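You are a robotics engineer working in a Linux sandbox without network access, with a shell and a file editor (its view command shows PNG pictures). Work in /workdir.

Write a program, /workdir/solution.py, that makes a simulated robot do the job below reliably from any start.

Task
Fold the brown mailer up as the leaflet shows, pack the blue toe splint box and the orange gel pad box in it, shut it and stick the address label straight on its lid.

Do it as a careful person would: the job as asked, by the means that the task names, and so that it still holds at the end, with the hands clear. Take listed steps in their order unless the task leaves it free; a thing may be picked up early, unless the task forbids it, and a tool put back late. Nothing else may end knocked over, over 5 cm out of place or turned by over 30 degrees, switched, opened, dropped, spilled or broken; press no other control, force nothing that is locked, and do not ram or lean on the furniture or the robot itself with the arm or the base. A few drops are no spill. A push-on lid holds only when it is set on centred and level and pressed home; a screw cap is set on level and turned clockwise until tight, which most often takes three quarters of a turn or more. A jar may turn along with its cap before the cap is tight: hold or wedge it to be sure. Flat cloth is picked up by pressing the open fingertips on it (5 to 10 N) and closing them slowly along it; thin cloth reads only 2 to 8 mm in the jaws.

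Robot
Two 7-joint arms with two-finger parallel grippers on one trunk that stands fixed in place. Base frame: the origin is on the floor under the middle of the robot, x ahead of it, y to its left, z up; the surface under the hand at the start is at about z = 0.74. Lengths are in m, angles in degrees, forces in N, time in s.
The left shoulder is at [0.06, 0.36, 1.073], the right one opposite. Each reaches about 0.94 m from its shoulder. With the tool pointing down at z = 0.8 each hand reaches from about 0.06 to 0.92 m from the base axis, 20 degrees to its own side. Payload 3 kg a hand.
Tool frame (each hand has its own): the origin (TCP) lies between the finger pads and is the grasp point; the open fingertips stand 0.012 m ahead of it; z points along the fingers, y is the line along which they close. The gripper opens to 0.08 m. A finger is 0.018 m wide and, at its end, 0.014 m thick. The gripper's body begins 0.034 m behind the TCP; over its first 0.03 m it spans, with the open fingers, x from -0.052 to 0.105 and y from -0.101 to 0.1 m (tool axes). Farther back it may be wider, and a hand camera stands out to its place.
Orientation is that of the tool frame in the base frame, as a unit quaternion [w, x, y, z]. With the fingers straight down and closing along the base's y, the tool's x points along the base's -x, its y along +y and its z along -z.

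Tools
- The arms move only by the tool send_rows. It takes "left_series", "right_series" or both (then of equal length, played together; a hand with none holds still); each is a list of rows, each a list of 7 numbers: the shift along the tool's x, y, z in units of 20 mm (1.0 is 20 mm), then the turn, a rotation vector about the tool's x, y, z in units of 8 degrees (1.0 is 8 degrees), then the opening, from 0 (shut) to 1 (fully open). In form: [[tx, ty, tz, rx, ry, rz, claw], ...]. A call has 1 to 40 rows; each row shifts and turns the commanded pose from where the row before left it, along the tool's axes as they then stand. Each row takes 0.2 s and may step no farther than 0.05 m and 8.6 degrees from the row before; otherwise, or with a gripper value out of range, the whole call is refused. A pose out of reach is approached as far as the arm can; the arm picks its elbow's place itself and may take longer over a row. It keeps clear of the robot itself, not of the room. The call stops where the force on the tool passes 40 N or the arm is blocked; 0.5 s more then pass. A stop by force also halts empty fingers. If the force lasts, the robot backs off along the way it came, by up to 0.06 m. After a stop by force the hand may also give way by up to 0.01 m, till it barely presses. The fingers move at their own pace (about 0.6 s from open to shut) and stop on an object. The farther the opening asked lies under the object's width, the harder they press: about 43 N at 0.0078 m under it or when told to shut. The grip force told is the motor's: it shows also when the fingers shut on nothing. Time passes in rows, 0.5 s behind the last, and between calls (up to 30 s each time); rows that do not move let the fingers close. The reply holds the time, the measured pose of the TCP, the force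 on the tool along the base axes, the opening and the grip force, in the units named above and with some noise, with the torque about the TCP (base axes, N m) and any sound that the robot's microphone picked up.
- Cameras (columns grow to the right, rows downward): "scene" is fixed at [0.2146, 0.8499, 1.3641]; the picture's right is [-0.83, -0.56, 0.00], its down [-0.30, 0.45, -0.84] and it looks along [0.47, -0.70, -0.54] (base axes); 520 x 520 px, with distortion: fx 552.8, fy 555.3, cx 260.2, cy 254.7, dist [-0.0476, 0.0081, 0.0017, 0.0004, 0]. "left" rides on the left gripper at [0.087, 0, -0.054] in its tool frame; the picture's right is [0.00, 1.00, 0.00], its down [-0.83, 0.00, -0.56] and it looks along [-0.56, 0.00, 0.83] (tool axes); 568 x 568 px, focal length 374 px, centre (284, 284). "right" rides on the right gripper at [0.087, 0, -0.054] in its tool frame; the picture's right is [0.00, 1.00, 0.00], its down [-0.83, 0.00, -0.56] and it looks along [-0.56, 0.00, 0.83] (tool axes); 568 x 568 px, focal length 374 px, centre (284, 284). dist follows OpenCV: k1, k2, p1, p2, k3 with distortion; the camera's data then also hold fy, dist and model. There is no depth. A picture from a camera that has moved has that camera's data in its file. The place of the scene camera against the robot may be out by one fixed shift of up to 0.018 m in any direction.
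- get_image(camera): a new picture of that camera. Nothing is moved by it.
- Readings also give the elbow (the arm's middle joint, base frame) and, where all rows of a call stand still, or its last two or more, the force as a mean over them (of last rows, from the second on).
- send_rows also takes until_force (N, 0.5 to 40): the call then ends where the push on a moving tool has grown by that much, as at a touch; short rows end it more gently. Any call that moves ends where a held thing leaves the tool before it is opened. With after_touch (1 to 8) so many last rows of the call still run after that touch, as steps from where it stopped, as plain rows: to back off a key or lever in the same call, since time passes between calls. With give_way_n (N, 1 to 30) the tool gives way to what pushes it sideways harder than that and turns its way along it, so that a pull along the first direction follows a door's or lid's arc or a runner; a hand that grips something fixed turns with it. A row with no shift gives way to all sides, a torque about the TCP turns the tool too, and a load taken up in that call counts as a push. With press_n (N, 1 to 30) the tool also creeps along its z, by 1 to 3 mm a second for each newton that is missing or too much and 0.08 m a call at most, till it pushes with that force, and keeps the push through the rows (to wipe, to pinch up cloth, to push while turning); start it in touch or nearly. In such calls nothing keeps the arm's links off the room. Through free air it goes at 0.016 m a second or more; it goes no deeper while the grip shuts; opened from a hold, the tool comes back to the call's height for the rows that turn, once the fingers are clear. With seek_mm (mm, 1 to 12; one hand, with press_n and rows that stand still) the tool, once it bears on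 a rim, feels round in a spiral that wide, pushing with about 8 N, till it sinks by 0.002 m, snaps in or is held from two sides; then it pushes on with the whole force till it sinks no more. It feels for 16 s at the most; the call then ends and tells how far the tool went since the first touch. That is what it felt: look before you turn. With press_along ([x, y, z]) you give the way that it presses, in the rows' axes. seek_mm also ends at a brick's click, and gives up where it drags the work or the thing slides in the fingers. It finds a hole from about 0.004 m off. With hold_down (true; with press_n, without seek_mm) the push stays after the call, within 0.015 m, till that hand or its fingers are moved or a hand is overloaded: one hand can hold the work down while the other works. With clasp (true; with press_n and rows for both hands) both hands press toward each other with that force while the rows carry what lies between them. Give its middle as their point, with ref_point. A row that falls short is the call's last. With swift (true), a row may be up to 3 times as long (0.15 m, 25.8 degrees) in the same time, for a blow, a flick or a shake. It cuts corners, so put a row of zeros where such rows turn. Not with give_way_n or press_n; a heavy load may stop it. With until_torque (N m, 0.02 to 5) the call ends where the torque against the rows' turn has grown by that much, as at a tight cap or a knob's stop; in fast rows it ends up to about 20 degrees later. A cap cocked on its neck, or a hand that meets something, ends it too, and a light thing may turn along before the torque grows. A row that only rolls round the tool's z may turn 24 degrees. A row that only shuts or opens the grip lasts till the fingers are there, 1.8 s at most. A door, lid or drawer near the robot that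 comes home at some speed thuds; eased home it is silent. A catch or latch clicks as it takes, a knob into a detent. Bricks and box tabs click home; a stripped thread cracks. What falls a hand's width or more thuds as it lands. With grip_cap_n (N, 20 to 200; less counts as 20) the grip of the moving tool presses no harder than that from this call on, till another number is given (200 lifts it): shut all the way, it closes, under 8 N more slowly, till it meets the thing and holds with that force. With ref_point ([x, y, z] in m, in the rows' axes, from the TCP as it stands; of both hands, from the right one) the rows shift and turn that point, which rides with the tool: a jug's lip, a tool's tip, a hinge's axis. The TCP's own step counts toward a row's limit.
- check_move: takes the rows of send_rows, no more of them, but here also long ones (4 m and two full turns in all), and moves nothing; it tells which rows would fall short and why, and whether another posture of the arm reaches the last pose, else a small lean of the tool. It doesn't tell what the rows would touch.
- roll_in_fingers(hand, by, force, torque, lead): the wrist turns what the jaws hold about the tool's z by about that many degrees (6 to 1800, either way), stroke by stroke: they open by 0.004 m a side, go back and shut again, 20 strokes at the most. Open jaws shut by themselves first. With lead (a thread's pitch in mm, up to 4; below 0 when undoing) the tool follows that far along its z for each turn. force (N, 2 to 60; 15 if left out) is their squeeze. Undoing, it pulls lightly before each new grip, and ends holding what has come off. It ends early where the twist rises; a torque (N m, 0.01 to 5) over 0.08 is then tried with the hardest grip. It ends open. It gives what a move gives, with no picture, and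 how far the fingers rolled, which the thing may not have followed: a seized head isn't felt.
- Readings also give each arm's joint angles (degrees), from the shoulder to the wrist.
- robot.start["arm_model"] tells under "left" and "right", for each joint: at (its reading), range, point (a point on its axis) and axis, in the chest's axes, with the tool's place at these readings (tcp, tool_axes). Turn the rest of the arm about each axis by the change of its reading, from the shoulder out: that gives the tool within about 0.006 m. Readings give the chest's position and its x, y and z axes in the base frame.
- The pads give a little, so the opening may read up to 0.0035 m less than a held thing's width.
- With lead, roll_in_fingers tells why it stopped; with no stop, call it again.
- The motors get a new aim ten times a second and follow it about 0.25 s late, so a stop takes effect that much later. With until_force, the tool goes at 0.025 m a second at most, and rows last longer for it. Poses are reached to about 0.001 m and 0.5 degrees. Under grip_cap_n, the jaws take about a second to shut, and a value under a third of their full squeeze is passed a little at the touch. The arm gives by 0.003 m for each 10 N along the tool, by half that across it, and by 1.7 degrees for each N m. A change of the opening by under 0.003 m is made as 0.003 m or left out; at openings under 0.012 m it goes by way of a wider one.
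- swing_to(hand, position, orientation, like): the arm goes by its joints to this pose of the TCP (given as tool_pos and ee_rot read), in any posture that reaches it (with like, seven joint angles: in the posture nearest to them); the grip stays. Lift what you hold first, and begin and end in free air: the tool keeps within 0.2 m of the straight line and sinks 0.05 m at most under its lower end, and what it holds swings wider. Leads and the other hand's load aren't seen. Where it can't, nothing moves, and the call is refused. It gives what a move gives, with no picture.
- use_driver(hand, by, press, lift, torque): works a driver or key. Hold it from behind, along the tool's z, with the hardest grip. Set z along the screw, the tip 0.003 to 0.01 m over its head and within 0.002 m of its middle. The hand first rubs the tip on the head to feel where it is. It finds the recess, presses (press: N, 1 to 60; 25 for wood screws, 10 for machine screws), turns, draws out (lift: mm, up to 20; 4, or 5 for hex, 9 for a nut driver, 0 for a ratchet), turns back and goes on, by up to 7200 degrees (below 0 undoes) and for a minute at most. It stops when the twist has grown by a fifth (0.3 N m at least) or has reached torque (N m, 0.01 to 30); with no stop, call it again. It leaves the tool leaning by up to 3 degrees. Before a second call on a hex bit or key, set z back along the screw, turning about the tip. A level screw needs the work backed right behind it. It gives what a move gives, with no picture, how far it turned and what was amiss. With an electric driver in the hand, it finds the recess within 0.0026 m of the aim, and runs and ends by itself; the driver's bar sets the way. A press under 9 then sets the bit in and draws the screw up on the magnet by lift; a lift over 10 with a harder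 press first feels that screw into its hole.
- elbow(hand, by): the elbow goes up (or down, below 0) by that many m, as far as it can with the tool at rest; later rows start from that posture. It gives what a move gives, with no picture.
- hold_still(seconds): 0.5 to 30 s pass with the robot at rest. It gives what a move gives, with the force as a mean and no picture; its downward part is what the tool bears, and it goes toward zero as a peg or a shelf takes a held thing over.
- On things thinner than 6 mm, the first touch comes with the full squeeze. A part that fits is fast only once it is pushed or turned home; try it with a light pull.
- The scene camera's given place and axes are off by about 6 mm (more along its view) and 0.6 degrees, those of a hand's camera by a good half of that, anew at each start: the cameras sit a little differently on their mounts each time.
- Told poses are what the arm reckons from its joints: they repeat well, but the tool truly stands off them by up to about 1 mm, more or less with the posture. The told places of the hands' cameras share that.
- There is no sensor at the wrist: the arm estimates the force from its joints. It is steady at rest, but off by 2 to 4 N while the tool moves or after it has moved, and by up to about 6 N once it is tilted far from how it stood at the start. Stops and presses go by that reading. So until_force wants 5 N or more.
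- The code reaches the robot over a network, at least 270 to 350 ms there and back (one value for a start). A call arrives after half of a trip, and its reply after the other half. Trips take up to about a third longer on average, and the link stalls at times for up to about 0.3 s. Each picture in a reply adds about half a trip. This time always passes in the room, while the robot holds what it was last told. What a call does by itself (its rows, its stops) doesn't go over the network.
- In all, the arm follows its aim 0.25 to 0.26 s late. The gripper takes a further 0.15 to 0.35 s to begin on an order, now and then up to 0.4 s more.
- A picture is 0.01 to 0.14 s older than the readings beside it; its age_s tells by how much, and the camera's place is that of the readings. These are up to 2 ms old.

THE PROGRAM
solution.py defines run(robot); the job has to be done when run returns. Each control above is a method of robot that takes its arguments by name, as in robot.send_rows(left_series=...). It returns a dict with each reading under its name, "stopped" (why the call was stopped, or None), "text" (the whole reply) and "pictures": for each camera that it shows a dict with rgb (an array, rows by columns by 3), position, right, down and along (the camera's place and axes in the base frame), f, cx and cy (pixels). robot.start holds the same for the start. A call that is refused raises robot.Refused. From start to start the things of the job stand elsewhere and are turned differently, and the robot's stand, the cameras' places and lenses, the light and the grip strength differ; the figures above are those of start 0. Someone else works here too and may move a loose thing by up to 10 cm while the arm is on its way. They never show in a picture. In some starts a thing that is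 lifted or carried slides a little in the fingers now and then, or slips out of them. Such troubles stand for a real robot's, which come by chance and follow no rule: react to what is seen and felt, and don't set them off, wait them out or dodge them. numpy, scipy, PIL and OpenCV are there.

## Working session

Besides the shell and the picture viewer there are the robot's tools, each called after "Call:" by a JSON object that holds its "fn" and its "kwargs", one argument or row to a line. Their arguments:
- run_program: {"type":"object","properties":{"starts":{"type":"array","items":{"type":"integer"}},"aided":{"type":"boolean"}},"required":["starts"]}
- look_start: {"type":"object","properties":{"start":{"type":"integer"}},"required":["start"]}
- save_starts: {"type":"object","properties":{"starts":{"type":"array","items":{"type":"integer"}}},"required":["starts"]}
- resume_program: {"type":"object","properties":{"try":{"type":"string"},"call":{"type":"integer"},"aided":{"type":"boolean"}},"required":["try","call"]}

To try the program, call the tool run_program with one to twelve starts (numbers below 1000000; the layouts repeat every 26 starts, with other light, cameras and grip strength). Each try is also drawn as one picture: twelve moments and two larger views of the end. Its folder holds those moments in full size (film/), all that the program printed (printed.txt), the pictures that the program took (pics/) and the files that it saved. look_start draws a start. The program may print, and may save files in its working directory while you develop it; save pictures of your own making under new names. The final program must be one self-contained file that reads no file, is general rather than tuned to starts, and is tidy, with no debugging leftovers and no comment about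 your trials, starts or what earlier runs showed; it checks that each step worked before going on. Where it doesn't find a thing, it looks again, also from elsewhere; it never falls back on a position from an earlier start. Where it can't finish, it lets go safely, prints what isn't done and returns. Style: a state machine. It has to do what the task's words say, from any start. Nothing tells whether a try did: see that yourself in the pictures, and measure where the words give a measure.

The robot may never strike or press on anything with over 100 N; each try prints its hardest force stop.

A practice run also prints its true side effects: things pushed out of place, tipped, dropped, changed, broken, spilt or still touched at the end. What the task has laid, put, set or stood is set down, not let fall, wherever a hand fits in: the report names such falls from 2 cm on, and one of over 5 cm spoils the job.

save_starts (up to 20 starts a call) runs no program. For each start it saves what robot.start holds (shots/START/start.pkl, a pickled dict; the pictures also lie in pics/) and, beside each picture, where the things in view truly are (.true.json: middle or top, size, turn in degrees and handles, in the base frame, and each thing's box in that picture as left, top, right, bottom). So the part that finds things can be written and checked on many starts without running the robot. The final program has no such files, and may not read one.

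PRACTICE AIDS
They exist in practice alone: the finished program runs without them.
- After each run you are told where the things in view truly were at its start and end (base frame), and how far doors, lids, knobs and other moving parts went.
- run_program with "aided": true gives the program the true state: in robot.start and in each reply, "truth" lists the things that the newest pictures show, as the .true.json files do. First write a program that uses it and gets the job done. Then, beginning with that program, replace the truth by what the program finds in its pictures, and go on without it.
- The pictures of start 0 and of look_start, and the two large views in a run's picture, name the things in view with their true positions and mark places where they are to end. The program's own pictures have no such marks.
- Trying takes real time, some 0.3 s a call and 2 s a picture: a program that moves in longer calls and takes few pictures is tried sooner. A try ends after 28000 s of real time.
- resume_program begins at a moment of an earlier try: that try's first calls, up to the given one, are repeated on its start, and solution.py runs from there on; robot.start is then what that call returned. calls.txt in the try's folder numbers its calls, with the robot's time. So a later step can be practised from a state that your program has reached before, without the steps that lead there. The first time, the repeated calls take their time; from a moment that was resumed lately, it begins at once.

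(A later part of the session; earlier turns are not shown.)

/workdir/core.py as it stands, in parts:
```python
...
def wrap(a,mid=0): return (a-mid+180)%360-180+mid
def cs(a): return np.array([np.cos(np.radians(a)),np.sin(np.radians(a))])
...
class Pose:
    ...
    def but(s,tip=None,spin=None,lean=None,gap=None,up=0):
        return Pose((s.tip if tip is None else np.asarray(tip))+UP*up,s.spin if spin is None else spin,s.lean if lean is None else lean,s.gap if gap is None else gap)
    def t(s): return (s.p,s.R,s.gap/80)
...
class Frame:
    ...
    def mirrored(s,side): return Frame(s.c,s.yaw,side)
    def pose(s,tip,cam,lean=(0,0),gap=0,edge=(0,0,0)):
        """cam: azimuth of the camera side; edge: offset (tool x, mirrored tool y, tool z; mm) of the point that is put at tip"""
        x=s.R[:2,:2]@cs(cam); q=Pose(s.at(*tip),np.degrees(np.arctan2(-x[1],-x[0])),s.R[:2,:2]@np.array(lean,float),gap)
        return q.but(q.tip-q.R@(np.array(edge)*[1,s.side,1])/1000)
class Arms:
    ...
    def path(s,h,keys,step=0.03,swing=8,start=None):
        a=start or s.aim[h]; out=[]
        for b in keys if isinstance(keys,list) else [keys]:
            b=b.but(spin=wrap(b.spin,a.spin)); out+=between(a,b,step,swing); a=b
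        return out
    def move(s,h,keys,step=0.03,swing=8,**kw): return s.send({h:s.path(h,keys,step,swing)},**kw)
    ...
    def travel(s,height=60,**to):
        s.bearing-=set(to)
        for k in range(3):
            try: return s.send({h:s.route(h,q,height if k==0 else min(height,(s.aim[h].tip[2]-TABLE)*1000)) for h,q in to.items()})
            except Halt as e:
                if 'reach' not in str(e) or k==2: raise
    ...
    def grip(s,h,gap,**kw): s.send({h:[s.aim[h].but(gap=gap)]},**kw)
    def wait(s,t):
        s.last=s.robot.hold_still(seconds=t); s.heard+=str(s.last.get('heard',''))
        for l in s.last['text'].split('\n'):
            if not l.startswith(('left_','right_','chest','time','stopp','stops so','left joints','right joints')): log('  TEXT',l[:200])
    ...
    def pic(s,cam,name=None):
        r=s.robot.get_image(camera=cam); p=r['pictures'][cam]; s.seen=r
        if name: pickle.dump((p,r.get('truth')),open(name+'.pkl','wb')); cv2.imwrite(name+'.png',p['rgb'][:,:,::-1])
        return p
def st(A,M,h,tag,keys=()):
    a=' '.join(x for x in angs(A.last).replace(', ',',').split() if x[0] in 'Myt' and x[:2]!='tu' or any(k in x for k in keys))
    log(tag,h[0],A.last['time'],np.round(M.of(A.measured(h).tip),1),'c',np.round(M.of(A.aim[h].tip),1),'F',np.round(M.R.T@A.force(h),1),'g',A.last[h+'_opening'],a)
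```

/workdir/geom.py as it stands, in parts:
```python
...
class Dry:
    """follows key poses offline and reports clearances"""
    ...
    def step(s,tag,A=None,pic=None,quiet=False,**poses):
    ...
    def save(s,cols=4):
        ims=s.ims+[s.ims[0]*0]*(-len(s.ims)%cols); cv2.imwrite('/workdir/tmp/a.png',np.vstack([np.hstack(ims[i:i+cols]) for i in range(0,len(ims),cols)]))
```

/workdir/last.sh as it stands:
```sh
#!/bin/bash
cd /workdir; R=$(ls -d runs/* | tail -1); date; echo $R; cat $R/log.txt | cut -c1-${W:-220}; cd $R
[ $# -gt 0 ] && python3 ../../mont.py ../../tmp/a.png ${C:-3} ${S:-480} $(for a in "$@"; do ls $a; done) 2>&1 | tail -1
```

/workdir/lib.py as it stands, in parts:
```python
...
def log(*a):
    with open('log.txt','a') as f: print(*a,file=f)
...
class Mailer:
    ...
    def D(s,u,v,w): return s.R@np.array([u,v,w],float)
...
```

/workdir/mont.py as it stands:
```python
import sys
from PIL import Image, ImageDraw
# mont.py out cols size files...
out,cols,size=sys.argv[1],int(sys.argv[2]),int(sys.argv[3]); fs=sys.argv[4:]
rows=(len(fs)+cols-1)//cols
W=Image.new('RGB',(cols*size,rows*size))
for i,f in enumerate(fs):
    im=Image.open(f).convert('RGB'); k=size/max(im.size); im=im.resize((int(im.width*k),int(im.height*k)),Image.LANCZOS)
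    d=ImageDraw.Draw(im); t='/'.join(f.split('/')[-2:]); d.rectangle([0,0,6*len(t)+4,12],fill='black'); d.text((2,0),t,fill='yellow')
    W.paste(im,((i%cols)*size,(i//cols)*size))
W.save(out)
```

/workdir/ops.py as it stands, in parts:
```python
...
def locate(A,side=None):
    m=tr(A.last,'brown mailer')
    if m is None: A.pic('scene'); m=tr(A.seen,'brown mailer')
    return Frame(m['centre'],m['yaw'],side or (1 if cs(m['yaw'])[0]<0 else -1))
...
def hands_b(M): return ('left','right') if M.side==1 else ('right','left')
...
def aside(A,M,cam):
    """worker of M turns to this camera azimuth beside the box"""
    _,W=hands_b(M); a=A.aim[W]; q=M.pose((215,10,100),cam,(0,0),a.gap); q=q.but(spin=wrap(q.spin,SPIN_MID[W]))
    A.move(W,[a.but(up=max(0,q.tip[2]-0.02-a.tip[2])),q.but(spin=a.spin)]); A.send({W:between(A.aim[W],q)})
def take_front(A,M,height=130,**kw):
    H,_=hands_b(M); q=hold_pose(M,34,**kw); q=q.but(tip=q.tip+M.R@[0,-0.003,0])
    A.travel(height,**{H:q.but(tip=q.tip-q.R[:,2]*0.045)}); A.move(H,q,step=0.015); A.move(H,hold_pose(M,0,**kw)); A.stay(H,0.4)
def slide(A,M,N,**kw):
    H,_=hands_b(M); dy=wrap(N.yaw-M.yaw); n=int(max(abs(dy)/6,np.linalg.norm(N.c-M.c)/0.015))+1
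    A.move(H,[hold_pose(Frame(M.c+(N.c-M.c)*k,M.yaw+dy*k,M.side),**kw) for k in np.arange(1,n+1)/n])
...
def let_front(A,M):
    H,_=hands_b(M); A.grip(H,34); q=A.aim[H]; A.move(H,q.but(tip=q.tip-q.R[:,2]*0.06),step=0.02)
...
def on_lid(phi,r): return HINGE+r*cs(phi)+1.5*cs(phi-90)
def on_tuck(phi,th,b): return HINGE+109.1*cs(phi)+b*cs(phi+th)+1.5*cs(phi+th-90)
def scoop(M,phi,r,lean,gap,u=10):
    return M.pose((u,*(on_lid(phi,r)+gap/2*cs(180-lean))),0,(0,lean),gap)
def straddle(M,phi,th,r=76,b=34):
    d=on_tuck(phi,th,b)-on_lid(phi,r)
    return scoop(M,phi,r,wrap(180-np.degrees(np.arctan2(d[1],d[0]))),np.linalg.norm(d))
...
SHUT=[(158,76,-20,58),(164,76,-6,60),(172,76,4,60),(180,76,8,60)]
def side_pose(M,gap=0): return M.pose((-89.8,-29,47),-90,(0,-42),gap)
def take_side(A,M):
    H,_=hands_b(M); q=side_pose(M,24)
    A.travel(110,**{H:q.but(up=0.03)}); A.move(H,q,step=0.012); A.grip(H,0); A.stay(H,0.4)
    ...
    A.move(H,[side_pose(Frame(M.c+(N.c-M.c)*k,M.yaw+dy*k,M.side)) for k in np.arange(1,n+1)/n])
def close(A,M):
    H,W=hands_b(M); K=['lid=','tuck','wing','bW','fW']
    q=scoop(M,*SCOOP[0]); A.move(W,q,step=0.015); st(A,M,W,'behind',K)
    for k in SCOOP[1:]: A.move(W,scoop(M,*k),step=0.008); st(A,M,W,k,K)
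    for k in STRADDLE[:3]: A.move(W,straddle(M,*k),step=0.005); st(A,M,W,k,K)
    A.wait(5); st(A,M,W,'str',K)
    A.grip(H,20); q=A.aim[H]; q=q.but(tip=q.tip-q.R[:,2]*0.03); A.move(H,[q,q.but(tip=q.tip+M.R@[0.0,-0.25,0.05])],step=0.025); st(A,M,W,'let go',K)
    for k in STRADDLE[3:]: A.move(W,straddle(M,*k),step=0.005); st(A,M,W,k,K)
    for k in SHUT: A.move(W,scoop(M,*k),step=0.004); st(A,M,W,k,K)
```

```bash
cd /workdir && ./last.sh
```

```text
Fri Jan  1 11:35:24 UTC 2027
runs/058_start9
[0.488 0.059 0.74 ] -91.0
[0.526 0.039 0.74 ] -1.0
behind l 643.5 [  9.2 167.2 127.3] c [ 10.  167.5 128. ] F [0.5 0.8 5.3] g 0.0792 M[0.525,0.039,0.742] y-1 t0 bW=89.5 fW=89.1 Llidwing=85.4 lid=-62.3 Rlidwing=85.5
(14, 106, 58, 80) l 645.1 [  9.9 139.1 120.6] c [ 10.  139.3 121. ] F [0.6 1.5 6.8] g 0.0792 M[0.525,0.039,0.742] y-1 t0 bW=89.8 fW=89.1 Llidwing=85.4 lid=-58.9 Rlidwing=85.5
(28, 100, 58, 80) l 646.8 [  9.6 125.3 141.9] c [ 10.  125.1 142.4] F [0.1 0.1 4.7] g 0.0792 M[0.525,0.039,0.742] y-1 t0 bW=89.8 fW=89.1 Llidwing=85.4 lid=-45.8 Rlidwing=85.5
(42, 92, 58, 80) l 648.5 [  8.8 105.2 155.7] c [ 10.  105.5 157.3] F [-0.3  1.   4.9] g 0.0792 M[0.525,0.039,0.742] y-1 t0 bW=89.9 fW=89.1 Llidwing=85.4 lid=-33.6 Rlidwing=85.5
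(56, 82, 58, 80) l 650.0 [  9.5  83.3 162.5] c [ 10.   83.2 164. ] F [-0.6 -0.1  5. ] g 0.0792 M[0.525,0.039,0.742] y-1 t0 bW=90.1 fW=89.1 Llidwing=85.4 lid=-25.2 Rlidwing=85.5
(70, 76, 58, 80) l 651.4 [  9.7  63.8 165.3] c [ 10.   63.5 167.7] F [-1.6  0.2  4.2] g 0.0792 M[0.525,0.038,0.742] y-1 t0 bW=90.4 fW=89.1 Llidwing=85.4 lid=-21.9 Rlidwing=85.5
(82, 76, 56, 76) l 653.2 [  9.4  47.4 167.9] c [ 10.   48.1 169.5] F [-1.   0.3  3.6] g 0.0763 M[0.525,0.039,0.742] y-1 t0 bW=90.6 fW=89.1 Llidwing=85.4 lid=-9.6 Rlidwing=85.5
(92, 76, 54, 66) l 654.5 [  8.   40.9 167.2] c [ 10.   36.7 165.6] F [ 3.4 11.1 17.1] g 0.0695 M[0.526,0.034,0.741] y0 t0 bW=91.3 fW=89.2 Llidwing=85.4 lid=-9.2 Rlidwing=85.5
(92, 72) l 656.3 [  8.2  44.6 162.6] c [ 10.   38.7 160.8] F [ 2.3 14.  15.9] g 0.0651 M[0.526,0.03,0.741] y1 t0 bW=91.3 fW=89.3 Llidwing=85.4 lid=-15.4 Rlidwing=85.5
(100, 80) l 658.3 [  7.6  31.6 158.6] c [ 10.   25.  154.9] F [ 1.2 16.6 17.8] g 0.062 M[0.527,0.03,0.741] y1 t0 bW=91.3 fW=89.3 Llidwing=85.4 lid=-8.7 Rlidwing=85.5
(108, 86) l 659.8 [  7.1  17.6 153.9] c [ 10.   12.7 147.8] F [-0.4 11.6 23.6] g 0.0607 M[0.527,0.029,0.742] y1 t0 bW=91.3 fW=89.3 Llidwing=85.4 lid=-0.4 Rlidwing=85.5
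str l 665.7 [  7.1  17.9 153.9] c [ 10.   12.7 147.8] F [ 0.3 11.6 24.1] g 0.0605 M[0.526,0.029,0.742] y1 t0 bW=91.3 fW=89.4 Llidwing=85.4 lid=-0.6 Rlidwing=85.5
STOP stopped in row 1 (left hand): the held thing left the tool; the commanded pose is now the 
let go l 671.6 [  9.6  12.1 146.4] c [ 10.   12.7 147.8] F [0.5 0.7 3.6] g 0.0504 M[0.524,0.0,0.741] y0 t0 bW=91.1 fW=89.4 Llidwing=85.4 lid=-14 Rlidwing=85.5
(116, 90) l 673.1 [  9.4   1.6 138. ] c [ 10.    1.8 139.6] F [-0.6  0.9  3.3] g 0.0504 M[0.524,0.0,0.741] y0 t0 bW=91.1 fW=89.4 Llidwing=85.4 lid=-7.2 Rlidwing=85.5
(124, 94) l 675.0 [ 10.   -8.8 129.7] c [ 10.   -7.7 130.2] F [ 0.1 -0.4  4.9] g 0.0473 M[0.524,-0.001,0.741] y0 t0 bW=91.2 fW=89.4 Llidwing=85.4 lid=0.9 Rlidwing=85.5
(134, 100) l 677.2 [  9.3 -19.7 121.5] c [ 10.  -17.1 116.7] F [ 1.   0.1 15.5] g 0.0469 M[0.524,0.0,0.745] y0 t4 bW=90.4 fW=89.4 Llidwing=85.4 lid=19.4 Rlidwing=85.5
(142, 106) l 678.6 [  9.7 -23.3 111.5] c [ 10.  -22.2 105. ] F [ 0.5  1.7 21.8] g 0.0453 M[0.524,0.001,0.751] y0 t10 bW=90.3 fW=89.4 Llidwing=86.5 lid=36.3 Rlidwing=86.6
(148, 110) l 679.9 [  9.7 -25.9 103.3] c [ 10.  -25.1  96.1] F [ 1.3  2.1 21.4] g 0.0451 M[0.524,0.001,0.754] y0 t13 bW=90.2 fW=89.4 Llidwing=87.9 lid=47.8 Rlidwing=87.9
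  TEXT left hand out of reach, approached as far as the arm can: row 2 (row 2: joint 1 at its end (1 is at the shoulder); short by 0.004 m and 3.0 degrees)
```

```bash
cd /workdir && python3 - <<'E'
s=open('ops.py').read()
i=s.index("def straddle(M"); j=s.index("def side_pose")
s=s[:i]+'''def straddle(M,phi,th,r=60,b=34,u=10):
    front=on_tuck(phi,th,b); d=front-on_lid(phi,r)
    lean=min(58,wrap(180-np.degrees(np.arctan2(d[1],d[0])))); gap=min(68,np.linalg.norm(d))
    return M.pose((u,*(front-gap/2*cs(180-lean))),0,(0,lean),gap)
RAISE=[(27,44),(42,52),(58,57),(75,62),(92,72),(100,80),(108,86)]
STRADDLE=[(116,90),(124,94),(134,100),(142,106),(148,110),(153,110),(157,108)]
SHUT=[(158,60,-10,64),(164,60,-3,66),(172,60,4,66),(180,60,8,66)]
'''+s[j:]
i=s.index("def close(A,M):")
s=s[:i]+'''def close(A,M):
    H,W=hands_b(M); K=['lid=','tuck','wing','bW','fW']
    q=straddle(M,*RAISE[0]); A.travel(0,**{W:q.but(tip=q.tip+M.R@[0,0.04,0.0])}); st(A,M,W,'behind',K)
    for k in RAISE: A.move(W,straddle(M,*k),step=0.008); st(A,M,W,k,K)
    A.wait(5); st(A,M,W,'str',K)
    A.grip(H,20); q=A.aim[H]; q=q.but(tip=q.tip-q.R[:,2]*0.03); A.move(H,[q,q.but(tip=q.tip+M.R@[0.0,-0.25,0.05])],step=0.025); st(A,M,W,'let go',K)
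    for k in STRADDLE: A.move(W,straddle(M,*k),step=0.005); st(A,M,W,k,K)
    for k in SHUT: A.move(W,scoop(M,*k),step=0.004); st(A,M,W,k,K)
'''
open('ops.py','w').write(s)
E
cat > d6.py <<'E'
from ops import *
from geom import Dry, Mailer
c=(0.525,0.10)
M=Frame(c,0,-1); D=Dry(Mailer(c,0),0.40)
A={'fW':89.3,'bW':89.3,'lid':-59,'tuck':49}
for n in 'RL': A.update({n+'fE':90,n+'bE':90,n+'outW':90,n+'Wtop':90,n+'inW':90,n+'lidwing':86})
H=side_pose(M,9)
D.step('pre',A,right=H.but(up=0.03,gap=24).t())
for k in RAISE:
    q=straddle(M,*k); D.step((k,round(q.gap),np.round(q.lean)),{'lid':max(-59,k[0]-89.3),'tuck':max(49,k[1])},left=q.t(),pic=(180,5) if k[0] in (27,58,92,108) else None)
q=H.but(tip=H.tip-H.R[:,2]*0.03,gap=20); D.step('up',right=q.t()); D.step('away',right=q.but(tip=q.tip+M.R@[0,-0.25,0.05]).t())
for k in STRADDLE:
    q=straddle(M,*k); D.step((k,round(q.gap),np.round(q.lean)),{'lid':k[0]-89.3,'tuck':k[1]},left=q.t(),pic=(180,5) if k[0] in (134,153) else None)
for k in SHUT: D.step(k,{'lid':k[0]-89.3,'tuck':267-k[0]-5},left=scoop(M,*k).t(),pic=(180,5) if k[0] in(164,180) else None)
D.save()
E
python3 d6.py
cat > solution.py <<'E'
import sys; sys.path.insert(0,'/workdir')
from ops import *
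def run(robot):
    A=Arms(robot); M=locate(A,-1); log(M.c,M.yaw)
    N=Frame((0.525,0.10),0,-1); q=straddle(N,*RAISE[0])
    A.travel(100,left=q.but(tip=q.tip+N.R@[0,0.14,0.0]))
    aside(A,M.mirrored(1),0); take_front(A,M,0); slide(A,M,N); let_front(A,N); A.pic('scene','slid'); M=locate(A,-1); log(M.c,M.yaw)
    take_side(A,M)
    close(A,M); A.pic('scene','closed')
E
```

```text
pre R: J-7,53,45,106,19,15,-88
((27, 44), 68, array([ 0., 58.])) L:pad-/tuck-0 J10,20,-20,135,71,71,-64
((42, 52), 68, array([ 0., 58.])) L:pad-/tuck-5 J12,15,-18,137,72,68,-60
((58, 57), 68, array([ 0., 58.])) L:pad-/tuck-1 J14,12,-15,139,74,66,-57
((75, 62), 68, array([ 0., 58.])) L:pad-/tuck+0 J16,11,-12,139,77,62,-55
((92, 72), 68, array([ 0., 58.])) L:pad+/lid+2 pad-/tuck+0 J18,13,-8,138,82,59,-55
((100, 80), 66, array([ 0., 48.])) L:pad+/lid+0 pad-/tuck+0 J22,11,-6,138,78,49,-48
((108, 86), 64, array([ 0., 38.])) L:pad+/lid+0 pad-/tuck+0 J26,11,-5,137,70,39,-38 | R:block/tuck+0
up L:pad+/lid+0 pad-/tuck+0 | R:pad+/fW+1 pad-/RoutW+5 pad+/RWtop+5 pad-/RWtop+5 pad+/RinW+5 J-9,53,46,108,19,15,-91
away L:pad+/lid+0 pad-/tuck+0 | R: J-45,38,53,125,25,31,-110
((116, 90), 62, array([ 0., 29.])) L:pad+/lid+0 pad-/tuck+0 J30,12,-5,137,58,32,-25
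((124, 94), 60, array([ 0., 20.])) L:pad+/lid+0 pad-/tuck+0 J35,13,-6,136,43,28,-9
((134, 100), 57, array([0., 8.])) L:pad+/lid+0 pad-/tuck+0 J43,16,-12,134,22,28,12
((142, 106), 54, array([ 0., -2.])) L:pad+/lid+0 pad-/tuck+0 J49,19,-17,130,7,33,27
((148, 110), 52, array([ 0., -9.])) L:pad+/lid+0 pad-/tuck+0 J53,22,-20,127,-0,37,35
((153, 110), 52, array([  0., -14.])) L:pad+/lid+0 pad-/tuck+0 J55,25,-21,124,-4,41,39
((157, 108), 53, array([  0., -18.])) L:pad-/fW+5 pad+/lid+0 pad-/tuck+0 J57,27,-21,122,-7,44,42
(158, 60, -10, 64) L:pad+/lid+0 J53,25,-18,125,-1,37,37
(164, 60, -3, 66) L:pad+/lid+0 J48,23,-14,128,6,31,30
(172, 60, 4, 66) L:pad+/lid+0 J41,23,-8,130,15,26,21
(180, 60, 8, 66) L:pad+/lid-1 J37,23,-4,131,21,23,14
```

```bash
cd /workdir && sed -i 's/(100,80),(108,86)\]/(98,78),(104,83)]/; s/STRADDLE=\[(116,90)/STRADDLE=[(110,87),(116,90)/' ops.py
```

```text
(no output)
```

Call:
{"fn": "resume_program", "kwargs": {
  "try": "054_start9",
  "call": 224,
  "aided": true
}}

```text
start 9: the program ran to its end; ended at 686 s after 39 calls; force stops 0; side effects: parcel lid is still touched; picture: runs/059_start9/film.png
truly, at the start (base frame, m): brown mailer middle [0.536, 0.162, 0.741], turned -81.0 degrees; blue toe splint box middle [0.604, 0.457, 0.749], turned 46.0 degrees; brown mailer inside top [0.54, 0.163, 0.743], turned -81.0 degrees; orange gel pad box middle [0.804, 0.395, 0.748], turned 15.0 degrees; address label middle [0.719, -0.194, 0.815], turned -58.0 degrees; brown mailer left inner wall middle [0.507, 0.351, 0.741], turned to 0.0 degrees (shut 90.0, open 0.0); brown mailer left wall top middle [0.512, 0.318, 0.741], turned to 0.0 degrees (shut 90.0, open 0.0); brown mailer left outer wall middle [0.517, 0.285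, 0.741], turned to -0.0 degrees (shut 90.0, open 0.0); brown mailer left back ear middle [0.603, 0.289, 0.741], turned to 0.0 degrees (shut 90.0, open 0.0); brown mailer left front ear middle [0.434, 0.263, 0.741], turned to -0.0 degrees (shut 90.0, open 0.0); brown mailer right inner wall middle [0.565, -0.027, 0.741], turned to 0.0 degrees (shut 90.0, open 0.0); brown mailer right wall top middle [0.56, 0.006, 0.741], turned to 0.0 degrees (shut 90.0, open 0.0); brown mailer right outer wall middle [0.555, 0.04, 0.741], turned to -0.0 degrees (shut 90.0, open 0.0); brown mailer right back ear middle [0.638, 0.062, 0.741], turned to 0.0 degrees (shut 90.0, open 0.0); brown mailer left lid wing middle [0.691, 0.292, 0.741], turned to 0.0 degrees (shut 90.0, open 0.0); label feeder middle [0.755, -0.172, 0.777], turned -58.0 degrees
truly, at the end (base frame, m): brown mailer middle [0.527, 0.116, 0.741], turned -1.0 degrees; brown mailer inside top [0.527, 0.12, 0.743], turned -1.0 degrees; orange gel pad box middle [0.528, 0.116, 0.769], turned -2.0 degrees; address label middle [0.719, -0.194, 0.815], turned -58.0 degrees; brown mailer tuck flap middle [0.526, 0.04, 0.791], turned to 37.9 degrees (shut 90.0, open 0.0); brown mailer front wall middle [0.526, 0.059, 0.772], turned to 89.9 degrees (shut 90.0, open 0.0); brown mailer lid middle [0.527, 0.116, 0.805], turned to 86.4 degrees (shut 90.0, open 0.0); brown mailer left lid wing middle [0.445, 0.116, 0.782], turned to 88.9 degrees (shut 90.0, open 0.0); brown mailer left wall top middle [0.437, 0.118, 0.803], turned to 89.0 degrees (shut 90.0, open 0.0); brown mailer left outer wall middle [0.434, 0.118, 0.772], turned to 89.6 degrees (shut 90.0, open 0.0); brown mailer right wall top middle [0.617, 0.114, 0.803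], turned to 86.5 degrees (shut 90.0, open 0.0); brown mailer right front ear middle [0.617, 0.083, 0.771], turned to 89.5 degrees (shut 90.0, open 0.0); brown mailer back wall middle [0.528, 0.172, 0.772], turned to 91.3 degrees (shut 90.0, open 0.0); brown mailer right inner wall middle [0.613, 0.114, 0.773], turned to 92.9 degrees (shut 90.0, open 0.0); brown mailer right outer wall middle [0.621, 0.114, 0.772], turned to 89.6 degrees (shut 90.0, open 0.0); brown mailer right back ear middle [0.618, 0.145, 0.77], turned to 89.5 degrees (shut 90.0, open 0.0)
truly, parts that move: brown mailer left inner wall turns from 90 (shut) to 0 (open) degrees: 0 at the start, 0 to 0 on the way, 0 at the end; brown mailer left wall top turns from 90 (shut) to 0 (open) degrees: 0 at the start, 0 to 89 on the way, 89 at the end; brown mailer left outer wall turns from 90 (shut) to 0 (open) degrees: -0 at the start, -0 to 89.6 on the way, 89.6 at the end; brown mailer left back ear turns from 90 (shut) to 0 (open) degrees: 0 at the start, 0 to 0 on the way, 0 at the end; brown mailer left front ear turns from 90 (shut) to 0 (open) degrees: -0 at the start, -0 to -0 on the way, -0 at the end; brown mailer right inner wall turns from 90 (shut) to 0 (open) degrees: 0 at the start, 0 to 92.9 on the way, 92.9 at the end; brown mailer right wall top turns from 90 (shut) to 0 (open) degrees: 0 at the start, 0 to 88.1 on the way, 86.5 at the end; brown mailer right outer wall turns from 90 (shut) to 0 (open) degrees: -0 at the start, -0 to 89.6 on the way, 89.6 at the end
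```

```bash
cd /workdir && ./last.sh
```

```text
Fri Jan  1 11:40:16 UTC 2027
runs/059_start9
[0.488 0.059 0.74 ] -91.0
[0.526 0.1   0.74 ] -1.0
behind l 642.4 [ 10.2 224.5 115.3] c [ 10.  225.  115.3] F [ 0.1 -1.2  3.9] g 0.0671 M[0.525,0.1,0.742] y-1 t0 bW=89.3 fW=89.3 Llidwing=85.4 lid=-60.3 Rlidwing=85.5
(27, 44) l 644.4 [  9.2 185.1 115.2] c [ 10.  185.  115.3] F [-1.  -0.3  5.3] g 0.0671 M[0.525,0.1,0.742] y-1 t0 bW=89.7 fW=89.3 Llidwing=85.4 lid=-59.3 Rlidwing=85.5
(42, 52) l 646.3 [  9.3 155.3 140.9] c [ 10.  155.5 141.1] F [0.4 0.4 4. ] g 0.0671 M[0.525,0.1,0.742] y-1 t0 bW=90 fW=89.3 Llidwing=85.4 lid=-44.5 Rlidwing=85.5
(58, 57) l 648.2 [  9.8 119.8 157.3] c [ 10.  120.1 158. ] F [-1.4  1.2  4.1] g 0.0671 M[0.525,0.1,0.742] y-1 t0 bW=90.3 fW=89.3 Llidwing=85.4 lid=-31.1 Rlidwing=85.5
(75, 62) l 650.3 [  9.4  79.2 163. ] c [ 10.   79.7 163.7] F [-0.6  0.7  5.4] g 0.0673 M[0.525,0.099,0.742] y-1 t0 bW=90.8 fW=89.4 Llidwing=85.4 lid=-15.3 Rlidwing=85.5
(92, 72) l 652.4 [  9.4  38.7 152.9] c [ 10.   39.2 153.9] F [-2.   0.6  6.2] g 0.0673 M[0.525,0.1,0.742] y-1 t0 bW=90.8 fW=89.4 Llidwing=85.4 lid=1.8 Rlidwing=85.5
(98, 78) l 653.7 [  9.2  28.7 148.3] c [ 10.   29.4 148.7] F [ 0.3 -0.   3.9] g 0.0673 M[0.525,0.1,0.742] y-1 t0 bW=90.8 fW=89.4 Llidwing=85.4 lid=8.2 Rlidwing=85.5
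(104, 83) l 655.5 [  9.7  20.  142.7] c [ 10.   20.6 143.8] F [-0.7 -1.3  5.5] g 0.0647 M[0.525,0.1,0.742] y-1 t0 bW=90.8 fW=89.4 Llidwing=85.4 lid=14.3 Rlidwing=85.5
str l 661.3 [  9.7  19.9 142.8] c [ 10.   20.6 143.8] F [-0.8 -1.4  5.4] g 0.0647 M[0.525,0.1,0.742] y-1 t0 bW=90.8 fW=89.4 Llidwing=85.4 lid=14.5 Rlidwing=85.5
let go l 666.4 [  9.7  19.9 142.8] c [ 10.   20.6 143.8] F [-0.4 -1.2  4.9] g 0.0647 M[0.525,0.1,0.741] y-1 t0 bW=90.8 fW=89.4 Llidwing=85.4 lid=14.7 Rlidwing=85.5
(110, 87) l 667.6 [  9.6  12.4 137.5] c [ 10.   12.6 138.4] F [-0.4 -0.1  5.1] g 0.0647 M[0.525,0.1,0.741] y-1 t0 bW=90.8 fW=89.4 Llidwing=85.4 lid=20.9 Rlidwing=85.5
(116, 90) l 669.5 [  9.8   4.  131.7] c [ 10.    5.3 132.4] F [-0.6 -1.4  4.4] g 0.0618 M[0.525,0.103,0.741] y-1 t0 bW=90.8 fW=89.4 Llidwing=85.4 lid=28.4 Rlidwing=85.5
(124, 94) l 671.5 [  9.6  -3.6 122.8] c [ 10.   -3.2 123.5] F [ 0.9 -0.3  4.2] g 0.0592 M[0.525,0.105,0.741] y-1 t0 bW=90.8 fW=89.4 Llidwing=86.8 lid=37 Rlidwing=86.9
(134, 100) l 673.6 [  9.3 -12.8 110. ] c [ 10.  -11.5 110.9] F [-0.6  0.2  3.7] g 0.0561 M[0.526,0.108,0.741] y-1 t0 bW=91.1 fW=89.4 Llidwing=88 lid=48.5 Rlidwing=88
(142, 106) l 675.5 [  9.3 -17.   99.2] c [ 10.  -15.9 100.1] F [-1.2 -0.4  3.2] g 0.0532 M[0.526,0.113,0.741] y-1 t0 bW=91.2 fW=89.4 Llidwing=88.2 lid=57.2 Rlidwing=88.2
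(148, 110) l 676.8 [  9.9 -19.4  91.2] c [ 10.  -18.3  91.9] F [ 0.1 -0.   2.8] g 0.053 M[0.526,0.117,0.741] y-1 t0 bW=91.3 fW=89.4 Llidwing=88.4 lid=63.2 Rlidwing=88.4
(153, 110) l 678.1 [  9.7 -21.5  84. ] c [ 10.  -20.5  85.2] F [-1.3  0.4  2.6] g 0.0532 M[0.527,0.119,0.741] y-1 t0 bW=91.3 fW=89.4 Llidwing=88.5 lid=68.1 Rlidwing=88.5
(157, 108) l 679.3 [  9.8 -23.9  79. ] c [ 10.  -22.5  79.8] F [0.7 0.6 3.3] g 0.0532 M[0.527,0.121,0.741] y-1 t0 bW=91.3 fW=89.4 Llidwing=88.6 lid=71.6 Rlidwing=88.6
(158, 60, -10, 64) l 681.1 [  9.6 -29.7  80.2] c [ 10.  -29.3  81.2] F [-1.1  1.   1.9] g 0.064 M[0.527,0.119,0.741] y-1 t0 bW=91.3 fW=89.4 Llidwing=88.6 lid=71.8 Rlidwing=88.6
(164, 60, -3, 66) l 682.9 [  9.2 -33.4  78.6] c [ 10.  -32.9  79.2] F [-2.   0.9  3.1] g 0.0671 M[0.527,0.117,0.741] y-1 t0 bW=91.3 fW=89.4 Llidwing=88.7 lid=76 Rlidwing=88.7
(172, 60, 4, 66) l 684.1 [  9.5 -35.5  74.6] c [ 10.  -34.8  75. ] F [-2.3  0.9  2.6] g 0.0671 M[0.527,0.116,0.741] y-1 t0 bW=91.3 fW=89.4 Llidwing=88.8 lid=82.3 Rlidwing=88.8
(180, 60, 8, 66) l 685.4 [  9.5 -35.5  71.6] c [ 10.  -35.4  69. ] F [-1.1  0.2 11.1] g 0.0671 M[0.527,0.116,0.741] y-1 t0 bW=91.3 fW=89.9 Llidwing=88.9 lid=86.4 Rlidwing=88.9
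```

```bash
cd /workdir && python3 - <<'E'
s=open('ops.py').read()
s=s.replace("def straddle(M,phi,th,r=60,b=34,u=10):","def straddle(M,phi,th,r=66,b=34,u=10):")
i=s.index("RAISE=["); j=s.index("def side_pose")
s=s[:i]+'''RAISE=[(27,44),(42,52),(58,57),(72,62),(84,72),(90,88),(92,104),(94,120)]
STRADDLE=[(110,120),(124,120),(136,120),(146,120),(152,120),(156,118)]
SHUT=[(157,66,-18,64),(164,66,-6,66),(172,66,4,66),(180,66,8,66)]
'''+s[j:]
s+='''    for k in range(3): A.move(W,A.aim[W].but(up=-0.002),step=0.002); st(A,M,W,'press',K)
    A.wait(10); st(A,M,W,'held',K); A.move(W,A.aim[W].but(up=0.03),step=0.005); st(A,M,W,'up',K); A.move(W,A.aim[W].but(up=0.08)); A.wait(10); st(A,M,W,'later',K)
'''
open('ops.py','w').write(s)
E
python3 d6.py | cut -c1-200; sed -n 225,242p runs/059_start9/calls.txt | tr '\n' ';'
cat > solution.py <<'E'
import sys; sys.path.insert(0,'/workdir')
from ops import *
def run(robot):
    A=Arms(robot); M=locate(A,-1); log(M.c,M.yaw)
    close(A,M); A.pic('scene','closed'); A.pic('left','closedl')
E
```

```text
pre R: J-7,53,45,106,19,15,-88
((27, 44), 68, array([ 0., 58.])) L:pad-/tuck-0 J10,20,-20,135,71,71,-64
((42, 52), 68, array([ 0., 58.])) L:pad-/tuck-5 J12,15,-18,137,72,68,-60
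((58, 57), 68, array([ 0., 58.])) L:pad-/tuck-1 J14,12,-15,139,74,66,-57
((72, 62), 68, array([ 0., 58.])) L:pad-/tuck+0 J16,11,-13,139,77,63,-55
((84, 72), 64, array([ 0., 58.])) L:pad-/tuck+0 J18,12,-10,138,80,61,-55
((90, 88), 58, array([ 0., 52.])) L:pad+/lid+0 pad-/tuck+0 J21,11,-9,138,79,54,-51
((92, 104), 50, array([ 0., 44.])) L:pad+/lid+0 pad-/tuck+0 J24,10,-8,138,73,46,-45
((94, 120), 42, array([ 0., 37.])) L:pad+/lid+0 pad-/tuck+0 J26,10,-7,138,67,39,-37
up L:pad+/lid+0 pad-/tuck+0 | R:pad+/fW+1 pad-/RoutW+5 pad+/RWtop+5 pad-/RWtop+5 pad+/RinW+5 J-9,53,46,108,19,15,-91
away L:pad+/lid+0 pad-/tuck+0 | R: J-45,38,53,125,25,31,-110
((110, 120), 42, array([ 0., 21.])) L:pad+/lid+0 pad-/tuck+0 J33,11,-7,138,44,29,-12
((124, 120), 42, array([0., 7.])) L:pad+/lid+0 pad-/tuck+0 J41,14,-12,135,18,29,14
((136, 120), 42, array([ 0., -5.])) L:pad+/lid+0 pad-/tuck+0 J49,18,-17,130,1,35,31
((146, 120), 42, array([  0., -15.])) L:pad+/lid+0 pad-/tuck+0 J53,23,-19,124,-7,43,41
((152, 120), 42, array([  0., -21.])) L:pad+/lid+0 pad-/tuck+0 J55,27,-20,120,-11,48,45
((156, 118), 43, array([  0., -25.])) L:pad-/fW+5 pad+/lid+0 pad-/tuck+0 J56,29,-20,118,-13,51,47
(157, 66, -18, 64) L:pad+/lid+0 J54,27,-17,120,-9,45,44
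(164, 66, -6, 66) L:pad+/lid+0 J47,24,-12,126,-0,34,35
(172, 66, 4, 66) L:pad+/lid+0 J38,23,-5,129,12,26,24
(180, 66, 8, 66) L:pad+/lid-1 J34,23,-0,130,18,23,17
225 614.5 s send_rows;226 615.7 s send_rows;227 619.0 s send_rows;228 620.8 s send_rows;229 622.3 s send_rows;230 623.8 s send_rows;231 625.1 s send_rows;232 629.2 s send_rows;233 630.7 s send_rows;234 632.1 s send_rows;235 632.5 s get_image;236 636.7 s send_rows;237 638.2 s send_rows;238 639.6 s send_rows;239 640.9 s send_rows;240 642.4 s send_rows;241 644.4 s send_rows;242 646.3 s send_rows;
```

Call:
{"fn": "resume_program", "kwargs": {
  "try": "059_start9",
  "call": 239,
  "aided": true
}}

```text
start 9: the program ran to its end; ended at 713 s after 31 calls; force stops 0; side effects: none; picture: runs/060_start9/film.png
truly, at the start (base frame, m): brown mailer middle [0.536, 0.162, 0.741], turned -81.0 degrees; blue toe splint box middle [0.604, 0.457, 0.749], turned 46.0 degrees; brown mailer inside top [0.54, 0.163, 0.743], turned -81.0 degrees; orange gel pad box middle [0.804, 0.395, 0.748], turned 15.0 degrees; address label middle [0.719, -0.194, 0.815], turned -58.0 degrees; brown mailer left inner wall middle [0.507, 0.351, 0.741], turned to 0.0 degrees (shut 90.0, open 0.0); brown mailer left wall top middle [0.512, 0.318, 0.741], turned to 0.0 degrees (shut 90.0, open 0.0); brown mailer left outer wall middle [0.517, 0.285, 0.741], turned to -0.0 degrees (shut 90.0, open 0.0); brown mailer left back ear middle [0.603, 0.289, 0.741], turned to 0.0 degrees (shut 90.0, open 0.0); brown mailer left front ear middle [0.434, 0.263, 0.741], turned to -0.0 degrees (shut 90.0, open 0.0); brown mailer right inner wall middle [0.565, -0.027, 0.741], turned to 0.0 degrees (shut 90.0, open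 0.0); brown mailer right wall top middle [0.56, 0.006, 0.741], turned to 0.0 degrees (shut 90.0, open 0.0); brown mailer right outer wall middle [0.555, 0.04, 0.741], turned to -0.0 degrees (shut 90.0, open 0.0); brown mailer right back ear middle [0.638, 0.062, 0.741], turned to 0.0 degrees (shut 90.0, open 0.0); brown mailer left lid wing middle [0.691, 0.292, 0.741], turned to 0.0 degrees (shut 90.0, open 0.0); label feeder middle [0.755, -0.172, 0.777], turned -58.0 degrees
truly, at the end (base frame, m): brown mailer middle [0.524, 0.098, 0.741], turned 0.0 degrees; address label middle [0.719, -0.194, 0.815], turned -58.0 degrees; brown mailer lid middle [0.524, 0.098, 0.8], turned to 91.2 degrees (shut 90.0, open 0.0); brown mailer left wall top middle [0.434, 0.099, 0.803], turned to 89.0 degrees (shut 90.0, open 0.0); brown mailer front wall middle [0.523, 0.041, 0.772], turned to 89.2 degrees (shut 90.0, open 0.0); brown mailer tuck flap middle [0.524, 0.044, 0.771], turned to 88.4 degrees (shut 90.0, open 0.0); brown mailer right wall top middle [0.614, 0.098, 0.803], turned to 86.2 degrees (shut 90.0, open 0.0); brown mailer left lid wing middle [0.441, 0.099, 0.778], turned to 89.0 degrees (shut 90.0, open 0.0); brown mailer left front ear middle [0.433, 0.067, 0.771], turned to 89.5 degrees (shut 90.0, open 0.0); brown mailer left inner wall middle [0.437, 0.099, 0.773], turned to 90.4 degrees (shut 90.0, open 0.0); brown mailer right lid wing middle [0.606, 0.098, 0.778], turned to 89.0 degrees (shut 90.0, open 0.0); label feeder middle [0.755, -0.172, 0.777], turned -58.0 degrees; brown mailer back wall middle [0.524, 0.154, 0.772], turned to 91.2 degrees (shut 90.0, open 0.0); brown mailer left outer wall middle [0.43, 0.099, 0.772], turned to 89.5 degrees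 (shut 90.0, open 0.0); brown mailer right front ear middle [0.614, 0.066, 0.771], turned to 89.5 degrees (shut 90.0, open 0.0); brown mailer right inner wall middle [0.61, 0.098, 0.773], turned to 93.1 degrees (shut 90.0, open 0.0)
truly, parts that move: brown mailer left inner wall turns from 90 (shut) to 0 (open) degrees: 0 at the start, 0 to 90.4 on the way, 90.4 at the end; brown mailer left wall top turns from 90 (shut) to 0 (open) degrees: 0 at the start, 0 to 89 on the way, 89 at the end; brown mailer left outer wall turns from 90 (shut) to 0 (open) degrees: -0 at the start, -0 to 89.5 on the way, 89.5 at the end; brown mailer left back ear turns from 90 (shut) to 0 (open) degrees: 0 at the start, 0 to 0 on the way, 0 at the end; brown mailer left front ear turns from 90 (shut) to 0 (open) degrees: -0 at the start, -0 to 89.5 on the way, 89.5 at the end; brown mailer right inner wall turns from 90 (shut) to 0 (open) degrees: 0 at the start, 0 to 93.1 on the way, 93.1 at the end; brown mailer right wall top turns from 90 (shut) to 0 (open) degrees: 0 at the start, 0 to 86.2 on the way, 86.2 at the end; brown mailer right outer wall turns from 90 (shut) to 0 (open) degrees: -0 at the start, -0 to 89.6 on the way, 89.6 at the end
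```

```bash
cd /workdir && ./last.sh closed.png closedl.png
```

```text
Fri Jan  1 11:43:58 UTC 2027
runs/060_start9
[0.525 0.1   0.74 ] -1.0
behind l 642.4 [  9.5 224.6 115.1] c [ 10.  225.  115.3] F [ 0.1 -1.6  4.3] g 0.0671 M[0.525,0.1,0.742] y-1 t0 bW=89.3 fW=89.3 Llidwing=85.4 lid=-60.3 tuck=48.7
(27, 44) l 644.4 [  9.2 185.1 115. ] c [ 10.  185.  115.3] F [-1.1 -0.4  5.2] g 0.0671 M[0.525,0.1,0.742] y-1 t0 bW=89.7 fW=89.3 Llidwing=85.4 lid=-59.3 tuck=49.8
(42, 52) l 646.3 [  9.  155.7 140.1] c [ 10.  155.5 141.1] F [0.4 0.9 4.9] g 0.0671 M[0.525,0.1,0.742] y-1 t0 bW=90 fW=89.3 Llidwing=85.4 lid=-44.9 tuck=53
(58, 57) l 648.2 [  8.7 119.8 157.1] c [ 10.  120.1 158. ] F [-1.1  0.8  4.1] g 0.0673 M[0.525,0.1,0.742] y-1 t0 bW=90.4 fW=89.4 Llidwing=85.4 lid=-30.9 tuck=56
(72, 62) l 650.1 [  8.6  86.1 162.9] c [ 10.   86.4 163.4] F [-0.7  0.2  4.4] g 0.0673 M[0.525,0.1,0.742] y-1 t0 bW=90.8 fW=89.4 Llidwing=85.4 lid=-17.6 tuck=59
(84, 72) l 652.3 [  7.9  55.7 158.9] c [ 10.   55.3 159.3] F [0.  2.  4.8] g 0.0645 M[0.525,0.1,0.742] y-1 t0 bW=90.8 fW=89.4 Llidwing=85.4 lid=-6.1 tuck=70.1
(90, 88) l 653.8 [  8.   42.  151.7] c [ 10.   41.1 151.8] F [-0.4 -0.8  5.2] g 0.0579 M[0.525,0.1,0.742] y-1 t0 bW=90.8 fW=89.4 Llidwing=85.4 lid=-0.1 tuck=87.7
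(92, 104) l 655.5 [  8.4  38.3 146.1] c [ 10.   38.4 146.5] F [-1.1 -1.5  6.6] g 0.051 M[0.525,0.1,0.742] y-1 t0 bW=90.8 fW=89.4 Llidwing=85.4 lid=2.5 tuck=104
(94, 120) l 657.1 [  8.2  37.3 141.3] c [ 10.   37.4 141.4] F [-0.3 -1.2  6.3] g 0.0425 M[0.525,0.1,0.742] y-1 t0 bW=90.7 fW=89.4 Llidwing=85.4 lid=4.3 tuck=121.4
str l 663.0 [  8.2  37.4 141.1] c [ 10.   37.4 141.4] F [-0.4 -1.2  5.9] g 0.0422 M[0.525,0.1,0.742] y-1 t0 bW=90.7 fW=89.4 Llidwing=85.4 lid=4 tuck=121.4
let go l 667.8 [  8.2  37.5 141.1] c [ 10.   37.4 141.4] F [-0.2 -0.8  6. ] g 0.0422 M[0.525,0.1,0.741] y-1 t0 bW=90.7 fW=89.4 Llidwing=85.4 lid=3.7 tuck=121.2
(110, 120) l 670.2 [  8.6  17.  132.8] c [ 10.   16.6 132.9] F [ 1.9 -0.6  4.6] g 0.0418 M[0.525,0.099,0.741] y-1 t0 bW=90.8 fW=89.4 Llidwing=85.4 lid=17.2 tuck=122.6
(124, 120) l 671.9 [  8.    1.5 120.6] c [ 10.    0.8 121. ] F [-1.4  0.3  2.6] g 0.042 M[0.525,0.1,0.741] y-1 t0 bW=90.8 fW=89.4 Llidwing=85.7 lid=31.8 tuck=123
(136, 120) l 673.6 [  7.5  -9.7 107.7] c [ 10.  -10.  107.9] F [-1.2  0.   3.5] g 0.042 M[0.526,0.102,0.741] y-1 t0 bW=90.8 fW=89.4 Llidwing=87.9 lid=44.6 tuck=121.8
(146, 120) l 675.1 [  8.3 -16.5  95.5] c [ 10.  -16.8  95.6] F [-1.4  0.1  3.5] g 0.0422 M[0.526,0.103,0.741] y-1 t0 bW=91.1 fW=89.4 Llidwing=88.1 lid=54.9 tuck=119.2
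(152, 120) l 676.3 [  7.6 -20.1  88. ] c [ 10.  -19.8  87.6] F [-2.1  0.   3.4] g 0.0422 M[0.526,0.105,0.741] y-1 t0 bW=91.2 fW=89.4 Llidwing=88.3 lid=61.1 tuck=116.5
(156, 118) l 677.6 [  8.2 -21.3  82.3] c [ 10.  -21.9  82.2] F [-1.6 -0.5  2.3] g 0.042 M[0.526,0.108,0.741] y-1 t0 bW=91.3 fW=89.4 Llidwing=88.4 lid=66 tuck=112.3
(157, 66, -18, 64) l 679.1 [  8.5 -33.5  80.6] c [ 10.  -33.3  80.2] F [0.2 1.6 2.8] g 0.0647 M[0.525,0.103,0.741] y0 t0 bW=91.1 fW=89.3 Llidwing=88.4 lid=65 tuck=104.2
(164, 66, -6, 66) l 680.3 [  8.6 -38.8  79.2] c [ 10.  -38.5  79.1] F [ 0.5 -0.1  5.1] g 0.0642 M[0.524,0.1,0.741] y0 t0 bW=91.2 fW=89.3 Llidwing=88.6 lid=72 tuck=102.4
(172, 66, 4, 66) l 681.6 [  8.1 -40.6  76.4] c [ 10.  -40.8  75.9] F [-1.3 -1.2  4.1] g 0.0645 M[0.524,0.098,0.741] y0 t0 bW=91.3 fW=89.3 Llidwing=88.7 lid=79.6 tuck=98.4
(180, 66, 8, 66) l 682.9 [  8.2 -41.5  69.7] c [ 10.  -41.4  69. ] F [ 0.1 -0.3  5.8] g 0.0642 M[0.524,0.098,0.741] y0 t0 bW=91.2 fW=89.1 Llidwing=88.9 lid=88.8 tuck=90.8
press l 684.1 [  8.1 -41.7  67.8] c [ 10.  -41.4  67. ] F [-0.8  0.9  5.5] g 0.0645 M[0.524,0.098,0.741] y0 t0 bW=91.2 fW=89.2 Llidwing=89 lid=91.2 tuck=88.4
press l 685.4 [  8.1 -41.7  67.3] c [ 10.  -41.4  65. ] F [-0.1  1.5  8.7] g 0.0645 M[0.524,0.098,0.741] y0 t0 bW=91.2 fW=89.2 Llidwing=89 lid=91.2 tuck=88.4
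press l 686.6 [  8.1 -41.7  66.4] c [ 10.  -41.4  63. ] F [ 1.   1.4 12.6] g 0.0645 M[0.524,0.098,0.741] y0 t0 bW=91.2 fW=89.2 Llidwing=89 lid=91.2 tuck=88.4
held l 697.5 [  8.1 -41.7  66.4] c [ 10.  -41.4  63. ] F [ 1.1  1.3 12.4] g 0.0645 M[0.524,0.098,0.741] y0 t0 bW=91.2 fW=89.2 Llidwing=89 lid=91.2 tuck=88.4
up l 699.7 [  8.1 -41.3  91.6] c [ 10.  -41.4  93. ] F [0.  0.2 1.3] g 0.0645 M[0.524,0.098,0.741] y0 t0 bW=91.2 fW=89.2 Llidwing=89 lid=91.2 tuck=88.4
later l 712.2 [  8.  -41.4 171.9] c [ 10.  -41.4 173. ] F [ 0.3 -0.7  1.4] g 0.0645 M[0.524,0.098,0.741] y0 t0 bW=91.2 fW=89.2 Llidwing=89 lid=91.2 tuck=88.4
```

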